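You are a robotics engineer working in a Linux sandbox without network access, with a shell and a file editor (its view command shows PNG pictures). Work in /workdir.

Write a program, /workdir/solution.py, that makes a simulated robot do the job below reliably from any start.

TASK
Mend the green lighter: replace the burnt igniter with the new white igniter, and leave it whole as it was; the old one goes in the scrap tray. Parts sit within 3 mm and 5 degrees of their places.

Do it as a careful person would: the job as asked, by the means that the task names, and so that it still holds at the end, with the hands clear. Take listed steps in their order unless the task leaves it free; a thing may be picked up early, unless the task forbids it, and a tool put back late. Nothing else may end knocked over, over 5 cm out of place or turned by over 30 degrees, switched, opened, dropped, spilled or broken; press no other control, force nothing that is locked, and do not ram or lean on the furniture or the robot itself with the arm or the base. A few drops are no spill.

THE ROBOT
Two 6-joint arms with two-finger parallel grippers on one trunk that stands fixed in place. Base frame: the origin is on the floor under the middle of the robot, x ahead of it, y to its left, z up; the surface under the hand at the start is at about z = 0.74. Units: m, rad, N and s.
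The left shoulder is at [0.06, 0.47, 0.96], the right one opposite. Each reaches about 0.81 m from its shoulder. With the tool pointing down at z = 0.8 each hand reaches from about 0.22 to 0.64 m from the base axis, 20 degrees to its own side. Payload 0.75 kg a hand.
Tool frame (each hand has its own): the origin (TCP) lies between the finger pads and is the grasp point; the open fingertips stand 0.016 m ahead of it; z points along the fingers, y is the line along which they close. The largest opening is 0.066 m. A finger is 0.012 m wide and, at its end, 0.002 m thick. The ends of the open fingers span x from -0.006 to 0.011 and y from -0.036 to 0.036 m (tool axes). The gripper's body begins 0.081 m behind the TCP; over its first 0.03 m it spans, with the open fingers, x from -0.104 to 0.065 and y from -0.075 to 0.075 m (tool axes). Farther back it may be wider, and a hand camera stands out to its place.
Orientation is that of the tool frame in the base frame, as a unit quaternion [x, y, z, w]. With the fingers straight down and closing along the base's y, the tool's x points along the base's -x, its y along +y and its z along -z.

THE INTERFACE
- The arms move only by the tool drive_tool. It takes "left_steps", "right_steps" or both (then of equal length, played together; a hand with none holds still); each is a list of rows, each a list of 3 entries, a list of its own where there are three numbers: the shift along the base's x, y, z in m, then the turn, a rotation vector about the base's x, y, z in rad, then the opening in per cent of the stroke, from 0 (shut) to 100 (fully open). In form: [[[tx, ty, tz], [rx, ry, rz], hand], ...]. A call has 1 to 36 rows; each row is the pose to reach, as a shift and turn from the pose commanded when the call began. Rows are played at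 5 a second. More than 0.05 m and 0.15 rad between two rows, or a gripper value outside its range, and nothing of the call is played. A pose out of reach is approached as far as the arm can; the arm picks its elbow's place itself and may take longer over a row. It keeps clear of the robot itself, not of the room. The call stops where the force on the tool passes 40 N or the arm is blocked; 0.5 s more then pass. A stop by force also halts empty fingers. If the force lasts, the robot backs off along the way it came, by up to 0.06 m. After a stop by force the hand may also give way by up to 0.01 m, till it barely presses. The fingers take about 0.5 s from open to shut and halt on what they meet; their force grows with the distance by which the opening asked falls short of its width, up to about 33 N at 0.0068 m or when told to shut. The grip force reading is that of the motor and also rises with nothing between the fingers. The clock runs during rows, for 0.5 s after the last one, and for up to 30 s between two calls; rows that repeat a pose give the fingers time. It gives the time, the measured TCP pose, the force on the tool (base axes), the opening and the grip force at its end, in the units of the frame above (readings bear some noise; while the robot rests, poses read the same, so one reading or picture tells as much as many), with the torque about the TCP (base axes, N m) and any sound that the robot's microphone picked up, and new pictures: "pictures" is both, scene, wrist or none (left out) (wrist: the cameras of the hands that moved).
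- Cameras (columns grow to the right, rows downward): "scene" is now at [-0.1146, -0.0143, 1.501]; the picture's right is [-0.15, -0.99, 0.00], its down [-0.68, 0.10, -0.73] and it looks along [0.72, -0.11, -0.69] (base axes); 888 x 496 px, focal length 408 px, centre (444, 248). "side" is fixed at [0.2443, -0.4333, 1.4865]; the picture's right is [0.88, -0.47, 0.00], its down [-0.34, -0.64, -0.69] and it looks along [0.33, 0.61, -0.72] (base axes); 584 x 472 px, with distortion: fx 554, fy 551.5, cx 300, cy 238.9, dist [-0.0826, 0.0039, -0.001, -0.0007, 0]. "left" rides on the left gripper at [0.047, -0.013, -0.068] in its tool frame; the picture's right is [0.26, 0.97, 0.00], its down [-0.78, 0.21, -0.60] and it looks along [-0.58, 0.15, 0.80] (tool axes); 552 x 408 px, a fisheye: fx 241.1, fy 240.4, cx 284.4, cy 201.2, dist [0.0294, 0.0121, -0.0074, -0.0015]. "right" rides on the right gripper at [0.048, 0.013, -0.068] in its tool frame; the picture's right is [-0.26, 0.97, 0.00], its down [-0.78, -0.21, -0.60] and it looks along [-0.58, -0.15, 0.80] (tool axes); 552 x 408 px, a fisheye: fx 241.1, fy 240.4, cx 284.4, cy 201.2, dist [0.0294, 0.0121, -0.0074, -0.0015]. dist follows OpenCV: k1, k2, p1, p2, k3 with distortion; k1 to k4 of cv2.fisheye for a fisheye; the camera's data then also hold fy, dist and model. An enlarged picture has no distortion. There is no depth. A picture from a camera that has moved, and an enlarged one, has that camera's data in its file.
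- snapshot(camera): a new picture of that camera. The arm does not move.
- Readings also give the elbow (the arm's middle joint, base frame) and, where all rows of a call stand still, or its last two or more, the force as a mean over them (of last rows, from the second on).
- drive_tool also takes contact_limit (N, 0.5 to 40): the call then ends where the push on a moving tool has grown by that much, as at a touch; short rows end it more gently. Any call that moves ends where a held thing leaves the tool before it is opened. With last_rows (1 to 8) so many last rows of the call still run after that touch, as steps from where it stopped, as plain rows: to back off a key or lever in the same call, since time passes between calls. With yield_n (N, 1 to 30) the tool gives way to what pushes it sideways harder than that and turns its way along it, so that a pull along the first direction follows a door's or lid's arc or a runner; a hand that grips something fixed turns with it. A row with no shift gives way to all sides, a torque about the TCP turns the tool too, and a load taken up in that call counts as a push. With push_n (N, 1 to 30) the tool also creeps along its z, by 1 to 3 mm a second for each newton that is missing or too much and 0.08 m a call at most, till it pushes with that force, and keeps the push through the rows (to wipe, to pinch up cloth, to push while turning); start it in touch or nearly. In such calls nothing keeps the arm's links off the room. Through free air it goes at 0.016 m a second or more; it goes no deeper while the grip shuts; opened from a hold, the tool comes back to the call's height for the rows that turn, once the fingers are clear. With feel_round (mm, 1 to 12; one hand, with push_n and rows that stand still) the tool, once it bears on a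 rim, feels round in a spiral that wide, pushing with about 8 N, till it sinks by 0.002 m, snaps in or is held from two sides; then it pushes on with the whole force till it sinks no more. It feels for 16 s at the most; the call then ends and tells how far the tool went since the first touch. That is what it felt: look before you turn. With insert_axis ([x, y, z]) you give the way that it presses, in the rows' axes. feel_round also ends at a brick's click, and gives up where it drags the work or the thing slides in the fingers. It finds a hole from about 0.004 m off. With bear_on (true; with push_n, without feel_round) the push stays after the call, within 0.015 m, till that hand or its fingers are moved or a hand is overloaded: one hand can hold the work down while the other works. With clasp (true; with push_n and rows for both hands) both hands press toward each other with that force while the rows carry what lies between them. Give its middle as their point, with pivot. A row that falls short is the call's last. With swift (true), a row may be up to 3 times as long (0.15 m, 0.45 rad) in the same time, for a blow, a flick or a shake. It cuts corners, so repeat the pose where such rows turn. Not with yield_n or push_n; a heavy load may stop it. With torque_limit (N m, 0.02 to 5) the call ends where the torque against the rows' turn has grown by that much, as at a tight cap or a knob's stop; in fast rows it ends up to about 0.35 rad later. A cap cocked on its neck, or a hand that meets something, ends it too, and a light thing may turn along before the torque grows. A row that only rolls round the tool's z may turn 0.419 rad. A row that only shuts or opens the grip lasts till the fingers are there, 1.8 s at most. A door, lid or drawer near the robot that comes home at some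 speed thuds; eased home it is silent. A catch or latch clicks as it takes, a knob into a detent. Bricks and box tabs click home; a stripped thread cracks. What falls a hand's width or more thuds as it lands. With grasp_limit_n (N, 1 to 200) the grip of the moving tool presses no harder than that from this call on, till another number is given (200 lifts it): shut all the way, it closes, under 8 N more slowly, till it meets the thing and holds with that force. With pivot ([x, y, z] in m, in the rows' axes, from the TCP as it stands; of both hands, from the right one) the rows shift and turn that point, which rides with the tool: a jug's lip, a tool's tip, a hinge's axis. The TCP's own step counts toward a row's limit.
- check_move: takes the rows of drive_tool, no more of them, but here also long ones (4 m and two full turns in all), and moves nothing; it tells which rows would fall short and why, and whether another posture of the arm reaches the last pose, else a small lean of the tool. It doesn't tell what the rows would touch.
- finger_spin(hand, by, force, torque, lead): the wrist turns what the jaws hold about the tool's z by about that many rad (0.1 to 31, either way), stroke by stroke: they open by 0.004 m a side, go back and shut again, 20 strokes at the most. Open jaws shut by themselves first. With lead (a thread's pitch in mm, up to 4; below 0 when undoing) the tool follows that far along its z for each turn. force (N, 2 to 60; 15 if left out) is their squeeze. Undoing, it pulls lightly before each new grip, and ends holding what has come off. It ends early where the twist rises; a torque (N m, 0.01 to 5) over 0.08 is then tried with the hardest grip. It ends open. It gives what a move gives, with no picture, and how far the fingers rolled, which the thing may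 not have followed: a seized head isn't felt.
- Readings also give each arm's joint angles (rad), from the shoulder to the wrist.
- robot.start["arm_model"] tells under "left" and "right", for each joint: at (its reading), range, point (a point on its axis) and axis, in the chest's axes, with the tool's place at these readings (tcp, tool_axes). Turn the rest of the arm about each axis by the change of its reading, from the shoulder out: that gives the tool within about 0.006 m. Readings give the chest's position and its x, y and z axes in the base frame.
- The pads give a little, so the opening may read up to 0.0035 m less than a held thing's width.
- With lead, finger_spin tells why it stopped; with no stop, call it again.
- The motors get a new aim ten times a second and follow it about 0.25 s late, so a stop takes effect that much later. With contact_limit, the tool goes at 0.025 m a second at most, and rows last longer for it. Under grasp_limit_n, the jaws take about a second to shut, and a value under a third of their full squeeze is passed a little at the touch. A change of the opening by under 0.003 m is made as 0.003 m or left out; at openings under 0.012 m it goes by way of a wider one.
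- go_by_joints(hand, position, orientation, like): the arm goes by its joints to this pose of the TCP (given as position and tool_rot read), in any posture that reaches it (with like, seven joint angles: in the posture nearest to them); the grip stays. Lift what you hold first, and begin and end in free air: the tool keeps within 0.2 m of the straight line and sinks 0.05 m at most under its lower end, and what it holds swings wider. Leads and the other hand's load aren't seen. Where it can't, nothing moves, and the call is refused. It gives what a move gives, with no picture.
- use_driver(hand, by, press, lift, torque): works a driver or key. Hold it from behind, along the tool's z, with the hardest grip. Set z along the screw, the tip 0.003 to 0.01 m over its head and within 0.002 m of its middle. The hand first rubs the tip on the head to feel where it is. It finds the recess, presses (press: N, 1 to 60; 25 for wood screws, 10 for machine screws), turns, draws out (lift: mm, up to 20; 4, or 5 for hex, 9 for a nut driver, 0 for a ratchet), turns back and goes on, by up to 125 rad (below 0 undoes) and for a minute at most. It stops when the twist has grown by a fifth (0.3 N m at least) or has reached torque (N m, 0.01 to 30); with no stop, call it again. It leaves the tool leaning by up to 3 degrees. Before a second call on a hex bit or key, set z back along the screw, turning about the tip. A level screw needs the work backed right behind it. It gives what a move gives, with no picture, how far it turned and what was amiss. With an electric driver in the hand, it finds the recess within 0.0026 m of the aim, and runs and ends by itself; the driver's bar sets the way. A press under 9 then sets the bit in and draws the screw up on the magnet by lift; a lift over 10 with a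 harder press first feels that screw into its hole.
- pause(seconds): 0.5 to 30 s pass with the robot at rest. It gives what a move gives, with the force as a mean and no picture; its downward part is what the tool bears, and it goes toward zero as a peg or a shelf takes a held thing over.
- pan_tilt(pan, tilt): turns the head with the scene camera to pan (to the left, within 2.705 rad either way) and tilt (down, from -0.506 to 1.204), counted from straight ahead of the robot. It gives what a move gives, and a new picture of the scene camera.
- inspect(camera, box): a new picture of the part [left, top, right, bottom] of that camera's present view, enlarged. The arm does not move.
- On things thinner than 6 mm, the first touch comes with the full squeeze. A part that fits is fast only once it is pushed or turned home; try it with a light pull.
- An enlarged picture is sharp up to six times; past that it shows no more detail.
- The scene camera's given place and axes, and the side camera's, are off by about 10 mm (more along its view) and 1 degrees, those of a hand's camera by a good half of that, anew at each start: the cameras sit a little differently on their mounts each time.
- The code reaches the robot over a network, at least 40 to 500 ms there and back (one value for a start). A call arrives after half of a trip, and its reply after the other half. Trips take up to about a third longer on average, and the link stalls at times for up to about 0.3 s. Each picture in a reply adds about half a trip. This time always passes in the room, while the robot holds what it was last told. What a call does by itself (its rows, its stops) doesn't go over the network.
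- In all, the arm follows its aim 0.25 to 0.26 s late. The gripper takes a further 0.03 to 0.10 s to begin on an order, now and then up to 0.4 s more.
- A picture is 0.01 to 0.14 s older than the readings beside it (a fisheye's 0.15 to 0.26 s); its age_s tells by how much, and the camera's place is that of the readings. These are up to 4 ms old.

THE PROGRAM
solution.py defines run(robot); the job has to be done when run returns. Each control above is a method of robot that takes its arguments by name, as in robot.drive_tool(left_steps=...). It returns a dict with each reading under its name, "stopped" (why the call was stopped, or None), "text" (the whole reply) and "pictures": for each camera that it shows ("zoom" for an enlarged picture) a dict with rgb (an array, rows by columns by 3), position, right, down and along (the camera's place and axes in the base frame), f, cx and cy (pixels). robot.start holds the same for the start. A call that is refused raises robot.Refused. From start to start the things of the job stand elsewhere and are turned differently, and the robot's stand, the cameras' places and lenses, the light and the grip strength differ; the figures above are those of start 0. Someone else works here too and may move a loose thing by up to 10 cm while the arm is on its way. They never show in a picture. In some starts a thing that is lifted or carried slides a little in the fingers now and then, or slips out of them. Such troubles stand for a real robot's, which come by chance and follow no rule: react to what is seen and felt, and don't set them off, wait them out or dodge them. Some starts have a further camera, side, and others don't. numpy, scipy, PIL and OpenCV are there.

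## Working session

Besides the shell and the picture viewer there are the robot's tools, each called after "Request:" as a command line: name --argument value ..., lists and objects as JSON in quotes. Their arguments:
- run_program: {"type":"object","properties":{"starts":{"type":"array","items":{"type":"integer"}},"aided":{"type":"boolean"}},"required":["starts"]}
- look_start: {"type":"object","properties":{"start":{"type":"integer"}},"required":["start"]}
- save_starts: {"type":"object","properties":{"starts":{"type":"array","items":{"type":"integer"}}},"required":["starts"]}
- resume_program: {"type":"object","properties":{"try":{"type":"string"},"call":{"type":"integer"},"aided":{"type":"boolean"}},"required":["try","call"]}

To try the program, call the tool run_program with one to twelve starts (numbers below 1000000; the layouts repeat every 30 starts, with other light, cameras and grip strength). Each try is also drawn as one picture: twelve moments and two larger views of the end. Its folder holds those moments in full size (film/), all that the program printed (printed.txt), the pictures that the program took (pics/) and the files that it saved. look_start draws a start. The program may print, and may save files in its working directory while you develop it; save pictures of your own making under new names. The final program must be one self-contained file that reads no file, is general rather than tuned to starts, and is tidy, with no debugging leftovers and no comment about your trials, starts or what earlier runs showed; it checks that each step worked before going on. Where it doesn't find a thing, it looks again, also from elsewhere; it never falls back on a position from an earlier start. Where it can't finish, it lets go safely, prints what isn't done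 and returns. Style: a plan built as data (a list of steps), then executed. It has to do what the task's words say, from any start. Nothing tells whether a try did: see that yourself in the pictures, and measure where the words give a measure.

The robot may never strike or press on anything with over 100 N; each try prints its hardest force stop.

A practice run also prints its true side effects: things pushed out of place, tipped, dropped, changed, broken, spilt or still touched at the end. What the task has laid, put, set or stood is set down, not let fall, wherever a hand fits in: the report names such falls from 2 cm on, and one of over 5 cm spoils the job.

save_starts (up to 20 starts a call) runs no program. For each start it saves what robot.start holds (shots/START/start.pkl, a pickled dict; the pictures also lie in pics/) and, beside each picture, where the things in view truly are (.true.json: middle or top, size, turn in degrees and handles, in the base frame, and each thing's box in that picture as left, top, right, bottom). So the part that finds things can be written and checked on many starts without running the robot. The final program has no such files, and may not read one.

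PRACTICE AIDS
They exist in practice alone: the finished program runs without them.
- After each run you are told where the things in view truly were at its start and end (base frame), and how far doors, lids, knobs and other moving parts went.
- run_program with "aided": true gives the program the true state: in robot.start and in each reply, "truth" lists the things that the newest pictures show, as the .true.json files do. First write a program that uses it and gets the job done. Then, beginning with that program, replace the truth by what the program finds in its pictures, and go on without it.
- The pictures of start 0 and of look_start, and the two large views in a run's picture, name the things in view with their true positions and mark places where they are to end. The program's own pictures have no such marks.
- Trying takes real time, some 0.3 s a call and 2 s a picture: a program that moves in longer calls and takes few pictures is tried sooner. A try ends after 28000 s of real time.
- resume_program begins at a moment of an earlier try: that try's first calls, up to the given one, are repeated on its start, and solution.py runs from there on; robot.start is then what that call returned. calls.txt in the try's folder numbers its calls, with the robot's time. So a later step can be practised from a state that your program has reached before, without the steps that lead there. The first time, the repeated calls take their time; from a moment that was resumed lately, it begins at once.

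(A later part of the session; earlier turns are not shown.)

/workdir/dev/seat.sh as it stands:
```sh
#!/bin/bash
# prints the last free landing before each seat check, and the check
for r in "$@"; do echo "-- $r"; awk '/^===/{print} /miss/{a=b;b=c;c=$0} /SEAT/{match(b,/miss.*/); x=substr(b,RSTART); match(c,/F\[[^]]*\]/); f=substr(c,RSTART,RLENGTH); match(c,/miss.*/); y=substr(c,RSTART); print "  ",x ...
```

Request:
run_program --starts '[10,11,12,13,14,15]' --aided true

```text
start 10: the program ran to its end; ended at 458 s after 404 calls; force stops 0; side effects: none; picture: runs/059_start10/film.png
truly, at the start (base frame, m): white igniter middle [0.485, 0.285, 0.757], turned -90.0 degrees; red trigger middle [0.574, 0.172, 0.764], turned -90.0 degrees; green case cover middle [0.572, 0.202, 0.771], turned -90.0 degrees; nose collar middle [0.565, 0.116, 0.764], turned 88.0 degrees; scrap tray top [0.485, -0.135, 0.755], turned -90.0 degrees; scrap tray middle [0.485, -0.135, 0.762], turned -90.0 degrees; green lighter middle [0.572, 0.146, 0.76], turned -90.0 degrees; gas lighter board middle [0.555, 0.12, 0.745], turned -90.0 degrees
truly, at the end (base frame, m): white igniter middle [0.579, 0.211, 0.766], turned -90.0 degrees; red trigger middle [0.575, 0.173, 0.764], turned -90.0 degrees; green case cover middle [0.573, 0.203, 0.771], turned -90.0 degrees; nose collar middle [0.566, 0.117, 0.764], turned -180.0 degrees; burnt igniter middle [0.489, -0.135, 0.761], turned -91.0 degrees; scrap tray top [0.485, -0.135, 0.755], turned -90.0 degrees; scrap tray middle [0.485, -0.135, 0.762], turned -90.0 degrees; green lighter middle [0.573, 0.147, 0.76], turned -90.0 degrees; gas lighter board middle [0.555, 0.12, 0.745], turned -90.0 degrees
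MENDED
0@0 1@12 2@44 f12 3@98 f6 4@129 5@140 6@165 7@190 8@225 9@283 f6 10@329 f10 11@377 12@403 cpu 34

start 11: the program ran to its end; ended at 455 s after 417 calls; force stops 0; side effects: none; picture: runs/059_start11/film.png
truly, at the start (base frame, m): white igniter middle [0.485, 0.284, 0.757], turned -90.0 degrees; red trigger middle [0.575, 0.171, 0.764], turned -90.0 degrees; green case cover middle [0.572, 0.202, 0.771], turned -90.0 degrees; nose collar middle [0.565, 0.116, 0.764], turned 88.0 degrees; scrap tray top [0.485, -0.135, 0.755], turned -90.0 degrees; scrap tray middle [0.485, -0.135, 0.762], turned -90.0 degrees; green lighter middle [0.572, 0.146, 0.76], turned -90.0 degrees; gas lighter board middle [0.555, 0.12, 0.745], turned -90.0 degrees
truly, at the end (base frame, m): white igniter middle [0.58, 0.211, 0.766], turned -89.0 degrees; red trigger middle [0.576, 0.173, 0.764], turned -89.0 degrees; green case cover middle [0.573, 0.203, 0.771], turned -90.0 degrees; nose collar middle [0.566, 0.117, 0.764], turned 180.0 degrees; burnt igniter middle [0.484, -0.132, 0.761], turned -90.0 degrees; scrap tray top [0.485, -0.135, 0.755], turned -90.0 degrees; scrap tray middle [0.485, -0.135, 0.762], turned -90.0 degrees; green lighter middle [0.573, 0.147, 0.76], turned -90.0 degrees; gas lighter board middle [0.555, 0.12, 0.745], turned -90.0 degrees
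TROUBLE 1 call 31 a move was stopped: stopped in row 3 (left hand): the held thing left the tool; the commanded pose is now the measured one
MENDED
0@0 1@12 2@62 f18 3@114 f8 4@147 5@158 6@183 7@208 8@243 9@276 f10 10@322 f14 11@382 12@416 cpu 31

start 12: the program ran to its end; ended at 444 s after 389 calls; force stops 0; side effects: none; picture: runs/059_start12/film.png
truly, at the start (base frame, m): white igniter middle [0.485, 0.284, 0.757], turned -90.0 degrees; red trigger middle [0.575, 0.171, 0.764], turned -90.0 degrees; green case cover middle [0.572, 0.202, 0.771], turned -90.0 degrees; nose collar middle [0.565, 0.116, 0.764], turned 88.0 degrees; scrap tray top [0.485, -0.135, 0.755], turned -90.0 degrees; scrap tray middle [0.485, -0.135, 0.762], turned -90.0 degrees; gas lighter board middle [0.555, 0.12, 0.745], turned -90.0 degrees; green lighter middle [0.572, 0.146, 0.76], turned -90.0 degrees
truly, at the end (base frame, m): white igniter middle [0.581, 0.209, 0.766], turned -90.0 degrees; red trigger middle [0.577, 0.171, 0.764], turned -90.0 degrees; green case cover middle [0.575, 0.202, 0.771], turned -90.0 degrees; nose collar middle [0.568, 0.115, 0.764], turned 180.0 degrees; burnt igniter middle [0.491, -0.131, 0.761], turned -90.0 degrees; scrap tray top [0.485, -0.135, 0.755], turned -90.0 degrees; scrap tray middle [0.485, -0.135, 0.762], turned -90.0 degrees; green lighter middle [0.575, 0.146, 0.76], turned -90.0 degrees; gas lighter board middle [0.555, 0.12, 0.745], turned -90.0 degrees
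MENDED
0@0 1@12 2@40 f26 3@100 f8 4@133 5@144 6@169 7@194 8@223 9@252 f12 10@303 f22 11@363 12@388 cpu 34

start 13: the program ran to its end; ended at 565 s after 440 calls; force stops 0; side effects: none; picture: runs/059_start13/film.png
truly, at the start (base frame, m): white igniter middle [0.485, 0.284, 0.757], turned -90.0 degrees; red trigger middle [0.575, 0.171, 0.764], turned -90.0 degrees; green case cover middle [0.572, 0.202, 0.771], turned -90.0 degrees; nose collar middle [0.565, 0.116, 0.764], turned 88.0 degrees; scrap tray top [0.485, -0.135, 0.755], turned -90.0 degrees; scrap tray middle [0.485, -0.135, 0.762], turned -90.0 degrees; green lighter middle [0.572, 0.146, 0.76], turned -90.0 degrees; gas lighter board middle [0.555, 0.12, 0.745], turned -90.0 degrees
truly, at the end (base frame, m): white igniter middle [0.58, 0.21, 0.766], turned -90.0 degrees; red trigger middle [0.576, 0.172, 0.764], turned -91.0 degrees; green case cover middle [0.574, 0.202, 0.771], turned -91.0 degrees; nose collar middle [0.566, 0.116, 0.764], turned 179.0 degrees; burnt igniter middle [0.485, -0.134, 0.761], turned -90.0 degrees; scrap tray top [0.485, -0.135, 0.755], turned -90.0 degrees; scrap tray middle [0.485, -0.135, 0.762], turned -90.0 degrees; green lighter middle [0.574, 0.146, 0.76], turned -91.0 degrees; gas lighter board middle [0.555, 0.12, 0.745], turned -90.0 degrees
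MENDED
0@0 1@12 2@36 f24 3@94 f8 4@135 5@146 6@171 7@196 8@280 9@313 f4 10@354 f18 11@410 12@439 cpu 36

start 14: the program ran to its end; ended at 652 s after 418 calls; force stops 1, the hardest at 40 N; side effects: none; picture: runs/059_start14/film.png
truly, at the start (base frame, m): white igniter middle [0.485, 0.284, 0.757], turned -90.0 degrees; red trigger middle [0.575, 0.171, 0.764], turned -90.0 degrees; green case cover middle [0.572, 0.202, 0.771], turned -90.0 degrees; nose collar middle [0.565, 0.116, 0.764], turned 88.0 degrees; scrap tray top [0.485, -0.135, 0.755], turned -90.0 degrees; scrap tray middle [0.485, -0.135, 0.762], turned -90.0 degrees; green lighter middle [0.572, 0.146, 0.76], turned -90.0 degrees; gas lighter board middle [0.555, 0.12, 0.745], turned -90.0 degrees
truly, at the end (base frame, m): white igniter middle [0.579, 0.209, 0.766], turned -90.0 degrees; red trigger middle [0.575, 0.171, 0.764], turned -90.0 degrees; green case cover middle [0.573, 0.201, 0.771], turned -90.0 degrees; nose collar middle [0.565, 0.115, 0.764], turned 179.0 degrees; burnt igniter middle [0.49, -0.135, 0.761], turned -90.0 degrees; scrap tray top [0.485, -0.135, 0.755], turned -90.0 degrees; scrap tray middle [0.485, -0.135, 0.762], turned -90.0 degrees; green lighter middle [0.572, 0.145, 0.76], turned -91.0 degrees; gas lighter board middle [0.555, 0.12, 0.745], turned -90.0 degrees
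MENDED
0@0 1@12 2@49 f10 3@89 f8 4@123 5@134 6@159 7@189 8@230 9@268 f14 10@338 f16 11@392 12@417 cpu 33

start 15: the program ran to its end; ended at 482 s after 426 calls; force stops 0; side effects: none; picture: runs/059_start15/film.png
truly, at the start (base frame, m): white igniter middle [0.485, 0.285, 0.757], turned -90.0 degrees; red trigger middle [0.574, 0.172, 0.764], turned -90.0 degrees; green case cover middle [0.572, 0.202, 0.771], turned -90.0 degrees; nose collar middle [0.565, 0.116, 0.764], turned 88.0 degrees; scrap tray top [0.485, -0.135, 0.755], turned -90.0 degrees; scrap tray middle [0.485, -0.135, 0.762], turned -90.0 degrees; green lighter middle [0.572, 0.146, 0.76], turned -90.0 degrees; gas lighter board middle [0.555, 0.12, 0.745], turned -90.0 degrees
truly, at the end (base frame, m): white igniter middle [0.578, 0.211, 0.766], turned -90.0 degrees; red trigger middle [0.574, 0.173, 0.764], turned -90.0 degrees; green case cover middle [0.572, 0.204, 0.771], turned -90.0 degrees; nose collar middle [0.565, 0.117, 0.764], turned 180.0 degrees; burnt igniter middle [0.483, -0.133, 0.761], turned -90.0 degrees; scrap tray top [0.485, -0.135, 0.755], turned -90.0 degrees; scrap tray middle [0.485, -0.135, 0.762], turned -90.0 degrees; green lighter middle [0.572, 0.148, 0.76], turned -90.0 degrees; gas lighter board middle [0.555, 0.12, 0.745], turned -90.0 degrees
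MENDED
0@0 1@12 2@37 f24 3@91 f10 4@130 5@141 6@166 7@191 8@245 9@274 f14 10@338 f24 11@400 12@425 cpu 33
```

```bash
cd /workdir; cp -r src old/src_059; awk '/=== 2/{p=1} /=== 3/{exit} p' runs/059_start12/log.txt | cut -c1-170 | grep -v "board r" | tail -44; echo; awk '/=== 10/{p=1} /=== 11/{exit} p' runs/059_start15/log.txt | cut -c1-170 | grep -v "board r" | tail -42
```

```text
    fit[33] #59 R lighter r4 ok 0.98 n60 chi1 d[-0.3 0.2 0.6 0.0 0.2 -0.1] tipd[0.2 -0.2 -0.6] [361.5 -42.9 740.0][-0.0 0.0 -0.4]
  #60 t84 R n2 tip[355.6 -74.1 762.2] F[-7 -7 4] w41.0  e[-12 37 -23 85 -10 -94] miss [1.1 -1.2 1.2 -0.3 -0.1 -0.2] 
  #61 t85 R n2 tip[355.0 -71.9 752.3] F[-5 -5 3] w41.0  e[-11 35 -22 86 -2 -99] miss [0.5 0.9 0.3 -0.0 -0.3 -0.2] 
  #62 t86 R n2 tip[353.4 -71.2 747.6] F[-5 -5 4] w41.0  e[-16 33 -22 75 2 -85] miss [-1.0 1.7 -0.4 0.2 -0.1 0.2] 
    fit[35] #63 R lighter r4 ok 0.96 n52 chi0 d[0.5 -0.4 0.2 0.0 -0.1 0.1] tipd[-0.0 0.1 -0.2] [362.0 -43.2 740.0][-0.0 0.0 -0.3]
  #64 t88 R n5 tip[353.8 -71.4 747.2] F[-6 -6 4] w23.4  e[-15 32 -20 77 1 -85]
    fit[37] #65 L lighter(held) r4 ok 0.98 n158 chi3 d[-1.8 0.9 -0.4 0.1 -0.1 -0.5] tipd[0.0 0.0 0.0] [360.0 -42.3 739.6][0.1 -0.1 -0.8]
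  #66 t89 L n2 tip[361.0 9.2 746.8] F[0 -4 6] w49.1  e[-15 4 5 48 -12 -54]
  #67 t90 R n2 tip[354.7 -71.0 746.9] F[-2 2 4] w23.4  e[-20 29 -10 65 5 -73]
  #68 t91 L n2 tip[361.8 9.6 746.5] F[-3 -1 7] w48.8  e[-17 11 5 42 -10 -51]
  #69 t92 R n2 tip[354.8 -71.2 746.9] F[-3 3 8] w23.4  e[-24 35 -8 68 4 -80]
  #70 t93 L n2 tip[362.1 9.6 746.5] F[-4 -1 6] w48.8  e[-21 14 7 41 -10 -52]
  #71 t94 R n2 tip[354.9 -71.3 746.9] F[-7 2 8] w23.4  e[-28 39 -6 70 3 -82]
  #72 t95 L n2 tip[362.2 9.5 746.9] F[-1 -8 6] w48.8  e[-24 16 9 36 -10 -48]
  #73 t96 R n2 tip[355.1 -71.3 746.8] F[-6 3 8] w23.4  e[-31 40 -3 68 1 -82]
  #74 t97 L n2 tip[362.6 9.6 746.8] F[1 -10 10] w48.8  e[-27 17 9 33 -9 -54]
  #75 t98 R n2 tip[355.6 -71.5 747.0] F[-5 5 8] w23.4  e[-32 41 -2 61 0 -71]
  #76 t100 L n2 tip[362.9 9.8 746.5] F[-3 -7 8] w48.8  e[-31 18 10 34 -6 -57]
  #77 t100 R n2 tip[355.9 -71.4 747.0] F[-4 7 8] w23.4  e[-35 42 0 58 0 -74]
  #78 t102 L n2 tip[363.3 9.8 746.5] F[-2 -12 8] w48.8  e[-34 20 10 29 -5 -50]
  #79 t102 R n2 tip[356.0 -71.4 746.9] F[-1 10 9] w23.4  e[-39 43 2 58 0 -77]
  #80 t104 L n2 tip[363.5 10.1 746.5] F[-5 -10 8] w48.4  e[-37 21 13 29 -7 -54]
  #81 t104 R n2 tip[356.2 -71.4 746.8] F[-4 13 9] w23.4  e[-43 44 3 58 0 -82]
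  #82 t106 L n2 tip[364.0 10.0 746.5] F[-2 -14 8] w48.4  e[-40 22 14 24 -7 -48]
  #83 t106 R n2 tip[356.4 -71.3 746.8] F[0 16 10] w23.4  e[-47 45 5 58 2 -83]
  #84 t108 L n2 tip[364.5 10.0 746.3] F[-5 -12 10] w48.4  e[-42 22 16 15 -6 -39]
  #85 t109 R n2 tip[357.1 -71.5 746.8] F[-5 16 10] w23.4  e[-49 46 5 49 4 -77]
  #86 t110 L n2 tip[365.1 10.2 746.2] F[-5 -13 10] w48.4  e[-45 23 18 15 -5 -47]
  #87 t111 R n2 tip[357.6 -71.5 746.9] F[-5 17 10] w23.4  e[-51 48 6 43 4 -71]
  #88 t112 L n2 tip[365.2 10.2 746.2] F[-1 -19 8] w48.4  e[-48 25 19 12 -6 -44]
  #89 t113 R n2 tip[366.8 -81.0 745.6] F[-1 8 17] w23.4 heard: pop e[-28 49 5 47 3 -68]
  #90 t114 L n3 tip[373.3 16.5 746.7] F[0 10 -2] w48.4  e[20 -12 -2 53 -10 -66]
  #91 t115 R n2 tip[365.3 -98.5 746.1] F[4 9 -7] w23.4  e[-25 -9 -7 66 -1 -79] miss [-2.9 4.9 -1.9 0.3 -0.0 0.5] 
  #92 t116 R n3 tip[366.4 -137.8 750.1] F[5 7 -6] w23.4  e[-26 -10 -8 68 0 -81] miss [-0.0 0.2 -0.4 -0.1 -0.1 0.0] 
  #93 t117 R n2 tip[368.4 -161.2 752.2] F[4 7 -7] w23.4  e[-23 -8 -8 63 2 -75] miss [1.8 -0.1 1.0 0.2 -0.3 -0.1] 
  #94 t119 R n5 tip[370.1 -163.3 753.0] F[5 5 -6] w41.7  e[-16 -4 -11 59 3 -66]
  #95 t120 R n2 tip[370.7 -164.3 764.5] F[1 2 -6] w41.7  e[-16 -9 -11 70 3 -80] miss [0.6 -1.0 -0.5 -0.3 -0.1 -0.1] touch
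  #96 t121 R n3 tip[375.3 -161.1 794.9] F[-1 0 -6] w41.3  e[-14 -12 -9 58 4 -70] miss [5.2 2.2 1.9 0.4 -0.6 -0.2] 
  #97 t122 L n2 tip[366.1 5.5 751.0] F[0 0 -1] w48.4  e[-6 -11 6 54 -15 -54]
  #98 t124 L n5 tip[366.6 5.6 751.0] F[-2 2 0] w65.5  e[-6 -11 7 56 -15 -56]
  #99 t125 L n2 tip[366.1 7.7 756.4] F[4 -4 -5] w65.5  e[-6 -42 6 48 -6 -47] miss [-0.5 2.1 -6.6 0.6 0.2 0.0] touch
  #100 t126 L n3 tip[365.7 6.7 790.3] F[0 1 -5] w65.5  e[-5 -34 -12 38 -8 -42] miss [-0.9 1.1 -2.7 0.2 0.3 0.1] 
   TRUTH white ign [485 284 757] y-90 t0 | red trigg [371 -21 753] y-91 t0 | green cas [370 10 760] y-92 t0 | nose coll [358 -168 752] y178 t90 | scrap tra [485 -135 762]
   force 26

    fit[181] #361 R collar r4 ok 0.86 n74 chi0 d[0.2 -0.1 -0.2 -0.0 -0.0 0.1] tipd[-0.0 0.1 0.2] [360.2 -162.4 740.0][-0.0 0.0 -1.1]
  #362 t410 R n5 tip[360.6 -161.7 748.4] F[-4 -3 2] w23.5  e[-12 34 -24 57 15 -70]
    fit[183] #363 L lighter(held) r4 ok 0.96 n158 chi2 d[-0.2 -2.4 -0.2 0.1 0.2 -0.2] tipd[0.0 0.0 0.0] [370.6 -50.5 739.8][0.1 0.2 -1.8]
  #364 t411 R n3 tip[360.8 -131.0 748.3] F[-6 -7 6] w23.5  e[-9 36 -30 53 14 -60] miss [-1.1 -1.4 -0.4 -0.1 -0.1 0.2] 
  #365 t412 R n3 tip[364.4 -105.6 747.8] F[-7 -7 6] w23.5  e[-5 32 -24 52 10 -58] miss [1.5 -1.1 -0.9 -0.0 0.1 -0.1] 
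  #366 t413 R n2 tip[363.0 -98.3 748.2] F[-6 -7 4] w23.5  e[-4 32 -26 52 10 -60] miss [-0.0 -0.8 -0.6 -0.1 0.2 -0.1] touch
  #367 t414 R n2 tip[362.3 -92.3 748.0] F[-6 -8 4] w23.5  e[-6 33 -29 49 13 -58] miss [-0.9 -0.7 -0.8 -0.1 0.1 -0.1] touch
  #368 t415 R n2 tip[363.1 -90.9 748.4] F[-8 -12 6] w23.5  e[1 36 -33 54 6 -55] miss [-0.3 -4.3 -0.5 -0.3 0.3 0.0] touch
  #369 t416 R n2 tip[365.9 -88.0 748.4] F[-8 -11 5] w23.5  e[6 35 -29 61 -3 -57] miss [1.9 -5.7 -0.3 -0.4 0.3 -0.0] touch
  #370 t417 L n2 tip[374.5 3.3 746.9] F[-2 4 -5] w49.0  e[6 -37 -5 40 -15 -38]
  #371 t418 R n2 tip[364.1 -81.4 749.4] F[-2 -2 -3] w23.5  e[-4 -1 -24 60 0 -62]
  #372 t419 L n2 tip[372.6 0.5 748.1] F[2 1 -6] w49.0  e[3 -43 -5 44 -12 -43]
  #373 t420 R n2 tip[363.6 -80.5 750.2] F[-4 -5 -3] w23.5  e[-3 -6 -23 68 -2 -71]
  #374 t422 L n2 tip[373.2 0.3 749.0] F[-2 8 -6] w49.0  e[6 -46 -2 54 -15 -53]
  #375 t422 R n2 tip[364.5 -80.3 750.9] F[3 -3 -5] w23.5  e[1 -9 -23 71 -1 -74]
  #376 t424 L n2 tip[374.0 0.2 749.8] F[-1 10 -6] w49.0  e[11 -47 -2 56 -16 -51]
  #377 t425 R n2 tip[364.3 -80.2 751.2] F[-1 -9 -3] w23.5  e[3 -10 -25 78 -1 -80]
  #378 t426 L n2 tip[374.4 0.2 750.3] F[4 9 -5] w49.0  e[16 -48 -2 59 -19 -52]
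  #379 t427 R n2 tip[364.7 -80.1 751.6] F[3 -8 -3] w23.5  e[7 -10 -26 82 0 -80]
  #380 t428 L n2 tip[374.8 0.2 751.0] F[6 7 -6] w49.0  e[20 -48 -3 61 -19 -49]
  #381 t429 R n2 tip[364.9 -80.0 752.1] F[2 -11 -3] w23.5  e[11 -11 -28 82 0 -80]
  #382 t430 L n2 tip[375.0 0.3 751.4] F[4 9 -7] w49.0  e[25 -49 -5 61 -18 -47]
  #383 t431 R n2 tip[364.9 -80.0 752.6] F[-3 -16 -4] w23.5  e[15 -11 -29 85 -1 -81]
  #384 t432 L n2 tip[374.7 0.4 751.8] F[3 12 -7] w49.0  e[30 -50 -5 61 -22 -47]
  #385 t433 R n2 tip[364.0 -79.3 752.9] F[3 -12 -4] w23.5  e[17 -12 -29 85 -3 -69]
  #386 t434 L n2 tip[374.7 0.9 752.2] F[6 11 -6] w49.0  e[35 -50 -6 63 -26 -42]
  #387 t435 R n2 tip[363.9 -79.2 753.3] F[0 -15 -2] w23.5  e[21 -13 -31 83 -4 -70]
  #388 t436 L n2 tip[374.8 0.8 752.5] F[6 12 -6] w49.0  e[38 -51 -8 64 -23 -42]
  #389 t437 R n2 tip[364.0 -79.0 753.7] F[-1 -18 -4] w23.5  e[24 -14 -32 85 -4 -73]
  #390 t438 L n2 tip[374.5 0.9 752.9] F[3 18 -5] w49.0  e[42 -52 -9 69 -26 -47]
  #391 t439 R n2 tip[363.3 -78.4 753.9] F[-2 -21 -4] w23.7 heard: snap e[26 -15 -32 89 -6 -90]
  #392 t440 L n3 tip[374.3 4.7 750.6] F[2 -1 6] w48.8  e[-5 -11 -1 43 -20 -19]
  #393 t441 R n2 tip[364.6 -74.3 756.2] F[-1 -5 0] w23.7  e[-3 13 -18 75 -1 -89]
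  #394 t443 R n5 tip[362.5 -70.6 757.2] F[1 -1 1] w40.6  e[-11 14 -18 66 6 -80]
  #395 t444 R n2 tip[361.4 -72.5 766.7] F[1 0 -7] w40.6  e[-12 -9 -18 67 6 -72] miss [-1.1 -1.9 -2.5 -0.6 0.3 0.0] touch
  #396 t445 R n3 tip[362.0 -70.2 792.0] F[-1 0 -6] w40.6  e[-11 -12 -15 59 -3 -67] miss [-0.5 0.5 -1.0 -0.3 0.6 0.1] 
  #397 t446 L n2 tip[375.9 4.3 750.7] F[4 -4 -2] w48.8  e[-4 -21 3 37 -9 -30]
  #398 t448 L n5 tip[376.7 4.5 750.8] F[1 -1 -1] w65.8  e[-4 -21 4 41 -7 -34]
  #399 t450 L n2 tip[376.7 4.2 762.2] F[-1 1 -5] w65.8  e[-4 -44 4 35 -15 -31] miss [-0.0 -0.3 -0.6 -0.1 -0.0 -0.1] touch
  #400 t451 L n3 tip[378.1 1.8 795.4] F[4 -4 -5] w65.8  e[-4 -43 6 34 -17 -31] miss [1.3 -2.8 2.4 -0.4 -0.2 -0.2] 
   TRUTH white ign [382 19 755] y-92 t0 | red trigg [377 -19 753] y-93 t0 | green cas [376 11 760] y-92 t0 | nose coll [365 -75 753] y178 t90 | scrap tra [485 -135 762] y
   force 24
```

```bash
cd /workdir; grep -n -B8 -A6 -i -E "stop|limit" runs/059_start14/log.txt | cut -c1-260 | head -60; grep -i -n -E "stop|limit" runs/059_start14/calls.txt | head; bash dev/seat.sh 059_start10 059_start13 059_start14 059_start15
```

```text
154-  #110 t183 R n2 tip[347.7 -89.1 759.9] F[-2 -2 9] w5.4  e[-11 38 -14 64 -3 -73] miss [0.7 0.1 2.6 0.2 -0.1 -0.1] touch
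155-  #111 t184 R n2 tip[348.0 -89.4 759.4] F[-3 -2 17] w5.4  e[-11 56 -10 53 4 -65]
156-  #112 t186 R n2 tip[347.9 -89.6 759.0] F[-4 -3 20] w5.4  e[-11 61 -8 54 4 -74]
157-  #113 t188 L n3 tip[358.1 -23.2 759.5] F[-2 2 -13] w49.6  e[-8 -55 -10 44 -26 -47]
158-  #114 t189 R n2 tip[348.5 -89.8 758.4] F[-7 -6 21] w5.1  e[-11 66 -3 63 3 -85]
159-  #115 t190 L n2 tip[359.4 -22.9 760.5] F[0 0 -16] w49.6  e[-8 -59 -11 52 -26 -45]
160-  #116 t192 R n2 tip[348.9 -89.7 758.7] F[-2 -5 28] w5.4  e[-10 74 0 63 0 -83]
161-  #117 t193 L n2 tip[360.2 -23.1 761.0] F[-2 2 -17] w49.6  e[-7 -65 -10 56 -27 -42]
162:  #118 t195 R n2 tip[349.5 -89.3 758.4] F[0 -2 4] w5.1 heard: pop stops so far: 1, the hardest at 40 N stopped in row 2 (right hand): the force on the tool passed its limit at 40 N (the readings are from after the stop); the commanded pose is now the me
163:  #119 t196 L n3 tip[357.2 -24.7 789.5] F[8 -10 -6] w49.6 stops so far: 1, the hardest at 40 N e[-1 -42 -9 8 7 2] miss [0.2 -2.0 -0.4 -1.4 -0.4 -0.5] 
164:  #120 t198 R n5 tip[349.6 -89.2 758.8] F[1 1 1] w5.1 stops so far: 1, the hardest at 40 N e[0 1 0 0 0 0]
165:  #121 t200 R n2 tip[345.3 -87.7 762.0] F[1 0 -6] w5.1 stops so far: 1, the hardest at 40 N e[-1 -27 0 13 2 -11] miss [-4.3 1.5 -8.8 0.4 0.8 1.0] touch
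166:  #122 t201 R n3 tip[347.0 -84.8 782.6] F[-2 -3 -10] w4.8 stops so far: 1, the hardest at 40 N e[1 -39 -11 5 -3 -1] miss [-2.6 4.4 -10.4 0.6 1.0 1.2] 
167:  #123 t203 R n2 tip[356.4 -86.2 801.1] F[7 8 -4] w5.1 stops so far: 1, the hardest at 40 N e[-2 -29 9 -4 -1 7] miss [6.8 3.0 8.1 1.1 -0.9 -0.4] 
168-   TRUTH white ign [485 284 757] y-90 t0 | red trigg [366 -19 753] y-93 t0 | green cas [361 9 794] y-93 t5 | nose coll [349 -155 752] y173 t90 | scrap tra [485 -135 762] y-90 t0 | green lig [362 -44 749] y-94 t0 |
169-   force 8
170-=== 4 put the cover aside (call 123)
171:  #124 t206 R n11 tip[333.3 -298.5 907.0] F[9 3 -2] w5.1 stops so far: 1, the hardest at 40 N e[-5 -15 12 -10 -2 -7] miss [3.3 1.5 7.0 0.7 -0.8 -0.8] 
172:  #125 t209 L n9 tip[375.3 165.8 795.7] F[9 -7 -6] w49.6 stops so far: 1, the hardest at 40 N e[-4 -34 0 7 -5 -2] miss [3.3 -2.1 5.8 -0.6 -0.3 0.2] 
173-    fit[54] #126 L cover(held) r4 ok 0.99 n166 chi8 d[0.0 -1.2 1.5 -3.1 0.4 -0.3] tipd[0.0 0.0 0.0] [373.5 142.2 779.5][-3.8 0.1 -0.1]
174-    fit[55] #126 L board r6 ok 1.00 n61 chi0 d[0.1 -0.1 0.2 0.0 -0.1 -0.1] tipd[-0.1 -0.1 -0.0] 
175:  #127 t212 L n3 tip[369.6 168.7 755.5] F[-6 5 4] w49.6 stops so far: 1, the hardest at 40 N e[1 7 -16 -2 -6 2] miss [-2.0 0.5 -3.1 0.1 0.6 0.2] 
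176:  #128 t213 L n2 tip[372.0 167.7 750.8] F[-4 4 3] w49.6 stops so far: 1, the hardest at 40 N e[-1 10 -12 15 -9 -11] miss [0.4 -0.5 1.2 0.2 -0.2 -0.3] 
177:  #129 t214 L n2 tip[371.9 168.0 743.9] F[2 -2 9] w49.6 stops so far: 1, the hardest at 40 N e[-5 11 -1 10 -6 -7] miss [0.3 -0.2 0.7 -0.0 -0.1 -0.0] touch
178:  #130 t216 L n2 tip[372.5 167.8 743.8] F[-3 3 14] w49.6 stops so far: 1, the hardest at 40 N e[-4 17 -2 10 -8 -10] miss [0.8 -0.4 3.1 -0.2 -0.2 0.1] touch
179:  #131 t219 L n5 tip[372.9 168.6 743.6] F[0 0 0] w65.6 stops so far: 1, the hardest at 40 N e[-4 17 -2 20 -7 -19]
180:  #132 t220 L n2 tip[374.5 168.8 754.6] F[4 -4 -6] w65.6 stops so far: 1, the hardest at 40 N e[-2 -38 -1 3 2 -1] miss [1.6 0.3 -0.9 -0.0 -0.2 0.2] touch
181:  #133 t222 L n3 tip[375.4 166.9 794.2] F[-1 0 -7] w65.6 stops so far: 1, the hardest at 40 N e[3 -36 -11 -4 0 11] miss [2.5 -1.7 1.2 -0.4 -0.4 -0.2] 
182-    fit[56] #134 L cover r4 ok 0.99 n183 chi0 d[0.2 0.4 -0.3 0.0 -0.0 0.0] tipd[-0.1 -0.2 0.3] [371.1 145.4 727.0][0.0 -0.0 0.2]
183-    fit[57] #134 L board r6 ok 1.00 n84 chi2 d[0.1 0.8 -0.0 -0.0 0.0 0.2] tipd[0.1 -0.2 -0.1] 
184-   TRUTH white ign [485 284 757] y-90 t0 | red trigg [366 -19 753] y-93 t0 | green cas [373 201 746] y-90 t0 | nose coll [349 -155 752] y173 t90 | scrap tra [485 -135 762] y-90 t0 | green lig [362 -44 749] y-94 t0 | gas tank [364 64 752] y-94 t0 | burnt ig
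185-=== 5 take the trigger out (call 134)
186:  #135 t225 L n10 tip[332.3 338.7 905.9] F[8 -3 -2] w65.6 stops so far: 1, the hardest at 40 N e[-11 -23 13 8 -6 -19] miss [2.3 -1.3 5.9 0.2 -0.6 0.3] 
187:  #136 t229 R n13 tip[358.5 -19.2 831.9] F[-7 -10 1] w65.9 stops so far: 1, the hardest at 40 N e[4 5 -4 -1 2 3] miss [1.7 -3.7 -10.6 -1.0 0.0 0.3] 
188-    fit[58] #137 R board r11 ok 0.96 n48 chi1 d[-1.7 -0.7 -1.9 -0.1 0.3 -0.1] tipd[1.6 0.2 0.7] 
189-    seek lighter 0.83 [360.0 -41.0 740.0][0.0 0.0 -3.8]
190-    fit[59] #137 R lighter r4 ok 0.98 n181 chi1 d[-1.3 -0.6 1.0 0.1 0.0 -0.7] tipd[0.4 -0.2 -1.0] [359.2 -42.0 740.0][0.0 0.0 -4.5]
191:  #138 t232 R n3 tip[362.2 -12.0 806.1] F[2 1 4] w41.0 stops so far: 1, the hardest at 40 N e[2 9 2 3 7 0] miss [-1.9 -0.7 -0.4 -0.1 -0.0 -0.1] 
192-    fit[60] #139 R lighter r4 ok 0.98 n167 chi0 d[-0.2 -0.2 0.2 0.0 -0.0 0.1] tipd[0.0 -0.0 -0.2] [359.0 -42.3 740.0][0.0 0.0 -4.4]
193-    fit[61] #139 R board r6 ok 1.00 n24 chi0 d[-0.2 0.0 0.0 -0.0 -0.0 0.0] tipd[0.2 -0.0 0.0] 
194:  #140 t234 R n2 tip[364.0 -12.6 780.6] F[1 0 3] w41.0 stops so far: 1, the hardest at 40 N e[-2 5 6 5 3 -3] miss [-0.0 -1.0 -1.9 -0.3 0.1 0.0] 
195-    fit[62] #141 R lighter r4 ok 0.99 n145 chi2 d[-0.3 -0.4 -0.7 0.0 -0.1 0.0] tipd[0.1 0.3 0.7] [358.9 -42.4 740.0][0.0 -0.0 -4.4]
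196-    fit[63] #141 R board r6 ok 1.00 n20 chi0 d[-0.0 0.0 0.0 -0.0 -0.0 0.0] tipd[0.0 -0.0 0.0] 
197:  #142 t236 R n2 tip[363.0 -11.0 770.4] F[3 3 3] w41.0 stops so far: 1, the hardest at 40 N e[-1 8 7 14 2 -16] miss [-0.7 0.7 0.9 -0.2 -0.1 -0.1] 
198:  #143 t238 R n2 tip[362.8 -12.7 761.8] F[0 3 3] w41.0 stops so far: 1, the hardest at 40 N e[-4 11 4 17 -4 -13] miss [-1.0 -1.0 1.3 -0.3 0.0 0.3] 
199:  #144 t239 R n2 tip[362.8 -11.5 756.9] F[-6 -8 4] w41.0 stops so far: 1, the hardest at 40 N e[-3 9 -7 3 -4 -5] miss [-1.0 0.3 0.4 0.1 0.4 0.0] 
200-    fit[64] #145 R lighter r4 ok 0.99 n119 chi2 d[-0.7 -0.8 -0.7 -0.0 0.0 -0.1] tipd[0.1 0.3 0.7] [358.3 -43.0 740.0][0.0 -0.0 -4.5]
201-    fit[65] #145 R board r6 ok 1.00 n17 chi0 d[-0.2 0.1 0.0 -0.0 -0.0 0.0] tipd[0.2 -0.0 0.0] 
202:  #146 t242 R n5 tip[364.6 -10.5 758.1] F[-4 -4 3] w29.8 stops so far: 1, the hardest at 40 N e[-2 8 -5 4 0 1]
203-    fit[66] #147 R trigger(held) r4 ok 1.00 n118 chi4 d[1.7 1.6 1.2 0.7 -0.0 0.6] tipd[0.0 0.0 0.0] [360.2 -41.4 741.2][0.7 0.0 -3.9]
204-    fit[67] #147 R board r6 ok 1.00 n18 chi3 d[0.5 0.1 0.4 0.0 -0.0 -0.0] tipd[-0.4 -0.1 -0.3] 
205:  #148 t244 R n2 tip[365.2 -9.3 762.2] F[4 6 -6] w29.8 stops so far: 1, the hardest at 40 N e[-2 -28 -4 0 7 1] miss [1.0 1.3 0.3 0.3 -0.2 -0.0] touch
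206:  #149 t246 R n2 tip[364.7 -9.7 769.2] F[2 3 -6] w29.8 stops so far: 1, the hardest at 40 N e[-2 -29 -4 1 5 5] miss [0.5 0.9 -0.7 0.2 -0.2 0.2] touch
207:  #150 t247 R n3 tip[364.0 -10.5 792.6] F[-1 -1 -7] w29.8 stops so far: 1, the hardest at 40 N e[-2 -34 -7 2 5 2] miss [-0.2 0.0 -3.4 -0.0 0.0 0.1] 
208:  #151 t250 R n10 tip[373.4 -221.0 802.0] F[8 5 -5] w29.8 stops so far: 1, the hardest at 40 N e[-3 -22 11 -4 -1 1] miss [3.5 3.0 6.4 0.8 -0.7 -0.2] 
209-    fit[68] #152 R trigger(held) r4 ok 1.00 n118 chi0 d[0.1 0.1 -0.3 0.0 -0.3 0.1] tipd[0.0 0.0 0.0] [371.2 -252.1 784.7][0.8 -1.0 -0.1]
210-    fit[69] #152 R board r6 ok 1.00 n45 chi2 d[3.0 -2.3 0.6 -0.0 -0.2 -0.1] tipd[-1.7 1.4 -0.2] 
211:  #153 t253 R n3 tip[365.2 -224.7 762.9] F[3 2 3] w29.8 stops so far: 1, the hardest at 40 N e[-3 17 4 -10 -9 9] miss [-4.7 -0.7 -1.9 0.0 0.8 0.3] 
212:  #154 t254 R n2 tip[369.2 -224.9 755.0] F[-4 -2 4] w29.8 stops so far: 1, the hardest at 40 N e[-2 16 -7 -7 -8 7] miss [-0.7 -0.9 -0.8 -0.1 0.2 0.1] 
213:  #155 t255 R n2 tip[370.1 -223.5 751.4] F[-3 -3 6] w29.8 stops so far: 1, the hardest at 40 N e[0 23 -7 -3 -9 -4] miss [0.2 0.5 2.0 0.0 -0.0 -0.2] touch
-- 059_start10
=== 7 fit the new igniter (call 190)
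   miss [0.4 0.2 -1.4 0.0 -0.1 0.2]  | F[2 -2 7] miss [-0.4 0.6 1.0 -0.1 -0.1 0.1] touch |    SEAT [-0.2 -0.1 -0.1] [-0.2 0.0 -0.1][0.6 -0.2 0.2]
   off [-0.1 0.1 0.1][-0.0 -0.0 0.5]
=== 8 fit the trigger (call 225)
   miss [-0.8 -0.5 -3.9 -0.4 0.1 0.4]  | F[1 1 10] miss [2.6 2.8 7.4 0.7 -0.6 -0.6] touch |    SEAT [2.4 2.1 5.9] [2.5 2.3 5.6][0.5 -0.8 -0.4]
   miss [0.6 0.1 0.6 0.0 -0.2 0.3]  | F[1 0 8] miss [0.2 0.3 2.5 0.1 -0.2 0.2] touch |    SEAT [0.6 1.1 1.1] [0.7 0.7 1.6][-0.9 -0.0 0.3]
   off [-0.1 0.7 0.1][0.0 0.0 -0.0]
=== 9 close the cover (call 283)
   miss [0.3 0.7 -0.3 0.0 0.4 0.1]  | F[0 1 6] miss [1.2 0.2 2.3 -0.1 0.1 0.1] touch |    SEAT [1.2 0.3 1.0] [1.3 0.3 1.0][-0.0 0.1 0.1]
=== 10 push the collar home (call 329)
-- 059_start13
=== 7 fit the new igniter (call 196)
   miss [-0.1 -0.2 -0.4 0.0 0.0 -0.2]  | F[-2 1 8] miss [1.7 -1.7 4.4 -0.7 -0.2 0.4] touch |    SEAT [0.7 -1.3 2.8] [0.7 -1.4 2.8][-0.8 -0.1 0.5]
   miss [0.2 -0.3 0.3 -0.0 0.1 0.5]  | F[-6 8 5] miss [2.3 -1.2 5.4 -0.5 -0.5 -0.1] touch |    SEAT [1.8 -1.3 3.7] [1.9 -1.3 3.7][-0.1 -0.6 -0.1]
   miss [-0.1 -0.7 0.6 0.0 -0.1 0.2]  | F[0 2 11] miss [0.2 -1.7 5.5 -0.4 -0.4 0.1] touch |    SEAT [-1.1 -1.5 4.0] [-1.0 -1.5 4.0][-0.4 -0.5 0.2]
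   miss [-0.1 -0.8 1.1 -0.2 0.2 -0.3]  | F[-1 1 6] miss [-0.3 0.3 0.9 0.0 0.2 -0.1] touch |    SEAT [0.3 -0.2 0.0] [0.3 -0.3 0.0][-0.6 -0.2 0.2]
   off [0.2 0.3 0.0][-0.0 -0.0 0.1]
=== 8 fit the trigger (call 280)
   miss [-0.6 -0.2 0.8 -0.1 -0.1 -0.3]  | F[-5 -7 6] miss [-0.4 0.4 1.9 0.2 0.0 -0.1] touch |    SEAT [0.2 0.9 0.8] [0.3 0.7 1.0][-0.5 -0.1 0.2]
   off [0.4 0.6 0.2][0.0 0.0 0.1]
=== 9 close the cover (call 313)
   miss [0.2 0.4 -0.1 -0.0 0.0 0.0]  | F[-7 9 3] miss [0.2 0.0 3.5 0.1 -0.1 0.3] touch |    SEAT [0.0 -0.0 2.0] [0.3 0.0 1.9][0.1 -0.1 0.2]
=== 10 push the collar home (call 354)
-- 059_start14
=== 7 fit the new igniter (call 189)
   miss [-0.2 -0.0 0.1 0.3 0.4 -0.0]  | F[1 -1 8] miss [2.0 -2.9 5.0 -0.7 -0.0 0.4] touch |    SEAT [2.6 -2.8 3.9] [2.7 -2.8 3.9][-0.3 -0.7 -0.7]
   miss [-0.1 -0.3 0.4 0.2 0.2 -0.2]  | F[-6 6 6] miss [0.5 -0.8 1.4 0.0 0.2 0.1] touch |    SEAT [-0.0 -0.3 -0.1] [-0.0 -0.3 -0.1][-0.2 -0.1 -0.0]
   off [-0.0 -0.2 -0.1][-0.0 0.0 0.3]
=== 8 fit the trigger (call 230)
   miss [-0.9 0.6 0.4 0.1 -0.0 0.0]  | F[-3 -3 6] miss [0.1 -0.1 3.3 0.1 -0.2 -0.2] touch |    SEAT [0.1 0.3 1.7] [-0.1 0.3 1.7][-0.1 -0.0 -0.4]
   off [0.1 -0.0 0.2][0.0 0.0 -0.0]
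=== 9 close the cover (call 268)
   miss [-0.4 -2.3 0.3 0.1 0.0 -0.1]  | F[0 1 9] miss [0.8 -3.5 4.4 -0.4 -0.0 0.1] touch |    SEAT [1.1 -3.2 4.4] [1.0 -2.2 1.8][2.3 0.1 -0.1]
   miss [0.1 -0.3 0.1 -0.0 -0.0 0.1]  | F[3 -2 6] miss [0.3 -0.6 2.8 -0.4 -0.3 0.0] touch |    SEAT [0.2 -0.6 1.1] [0.4 -0.6 1.1][-0.0 -0.3 0.0]
=== 10 push the collar home (call 338)
-- 059_start15
=== 7 fit the new igniter (call 191)
   miss [0.5 1.0 -2.7 0.0 0.1 0.2]  | F[-7 9 10] miss [2.7 -2.1 5.7 -0.4 -0.3 0.1] touch |    SEAT [1.4 0.1 4.1] [1.5 0.2 4.1][0.9 -0.7 0.4]
   miss [-0.3 -0.4 0.9 -0.1 -0.1 -0.1]  | F[-3 4 5] miss [0.3 -0.8 2.5 -0.3 -0.1 0.1] touch |    SEAT [0.0 -0.2 0.9] [0.1 -0.2 0.9][-0.3 -0.4 0.4]
   off [-0.1 0.1 0.1][0.0 -0.0 -0.2]
=== 8 fit the trigger (call 245)
   miss [-0.4 0.1 -0.9 -0.1 0.1 -0.0]  | F[1 2 7] miss [0.7 -0.2 2.5 0.3 -0.1 -0.2] touch |    SEAT [0.4 0.5 1.3] [0.2 0.5 1.4][-0.1 -0.1 -0.3]
   off [0.1 0.3 0.2][0.0 0.0 -0.2]
=== 9 close the cover (call 274)
   miss [0.7 -0.3 1.8 0.1 0.1 0.2]  | F[1 -3 4] miss [1.1 -1.5 5.1 -0.6 -0.3 -0.0] touch |    SEAT [1.3 -1.1 5.1] [0.9 -0.3 3.1][1.8 -0.3 -0.4]
   miss [-0.3 0.7 -1.4 0.2 0.1 -0.0]  | F[-2 1 5] miss [0.3 0.5 1.9 0.0 0.1 0.2] touch |    SEAT [0.2 0.4 0.4] [0.2 0.5 0.0][0.3 0.1 0.1]
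=== 10 push the collar home (call 338)
```

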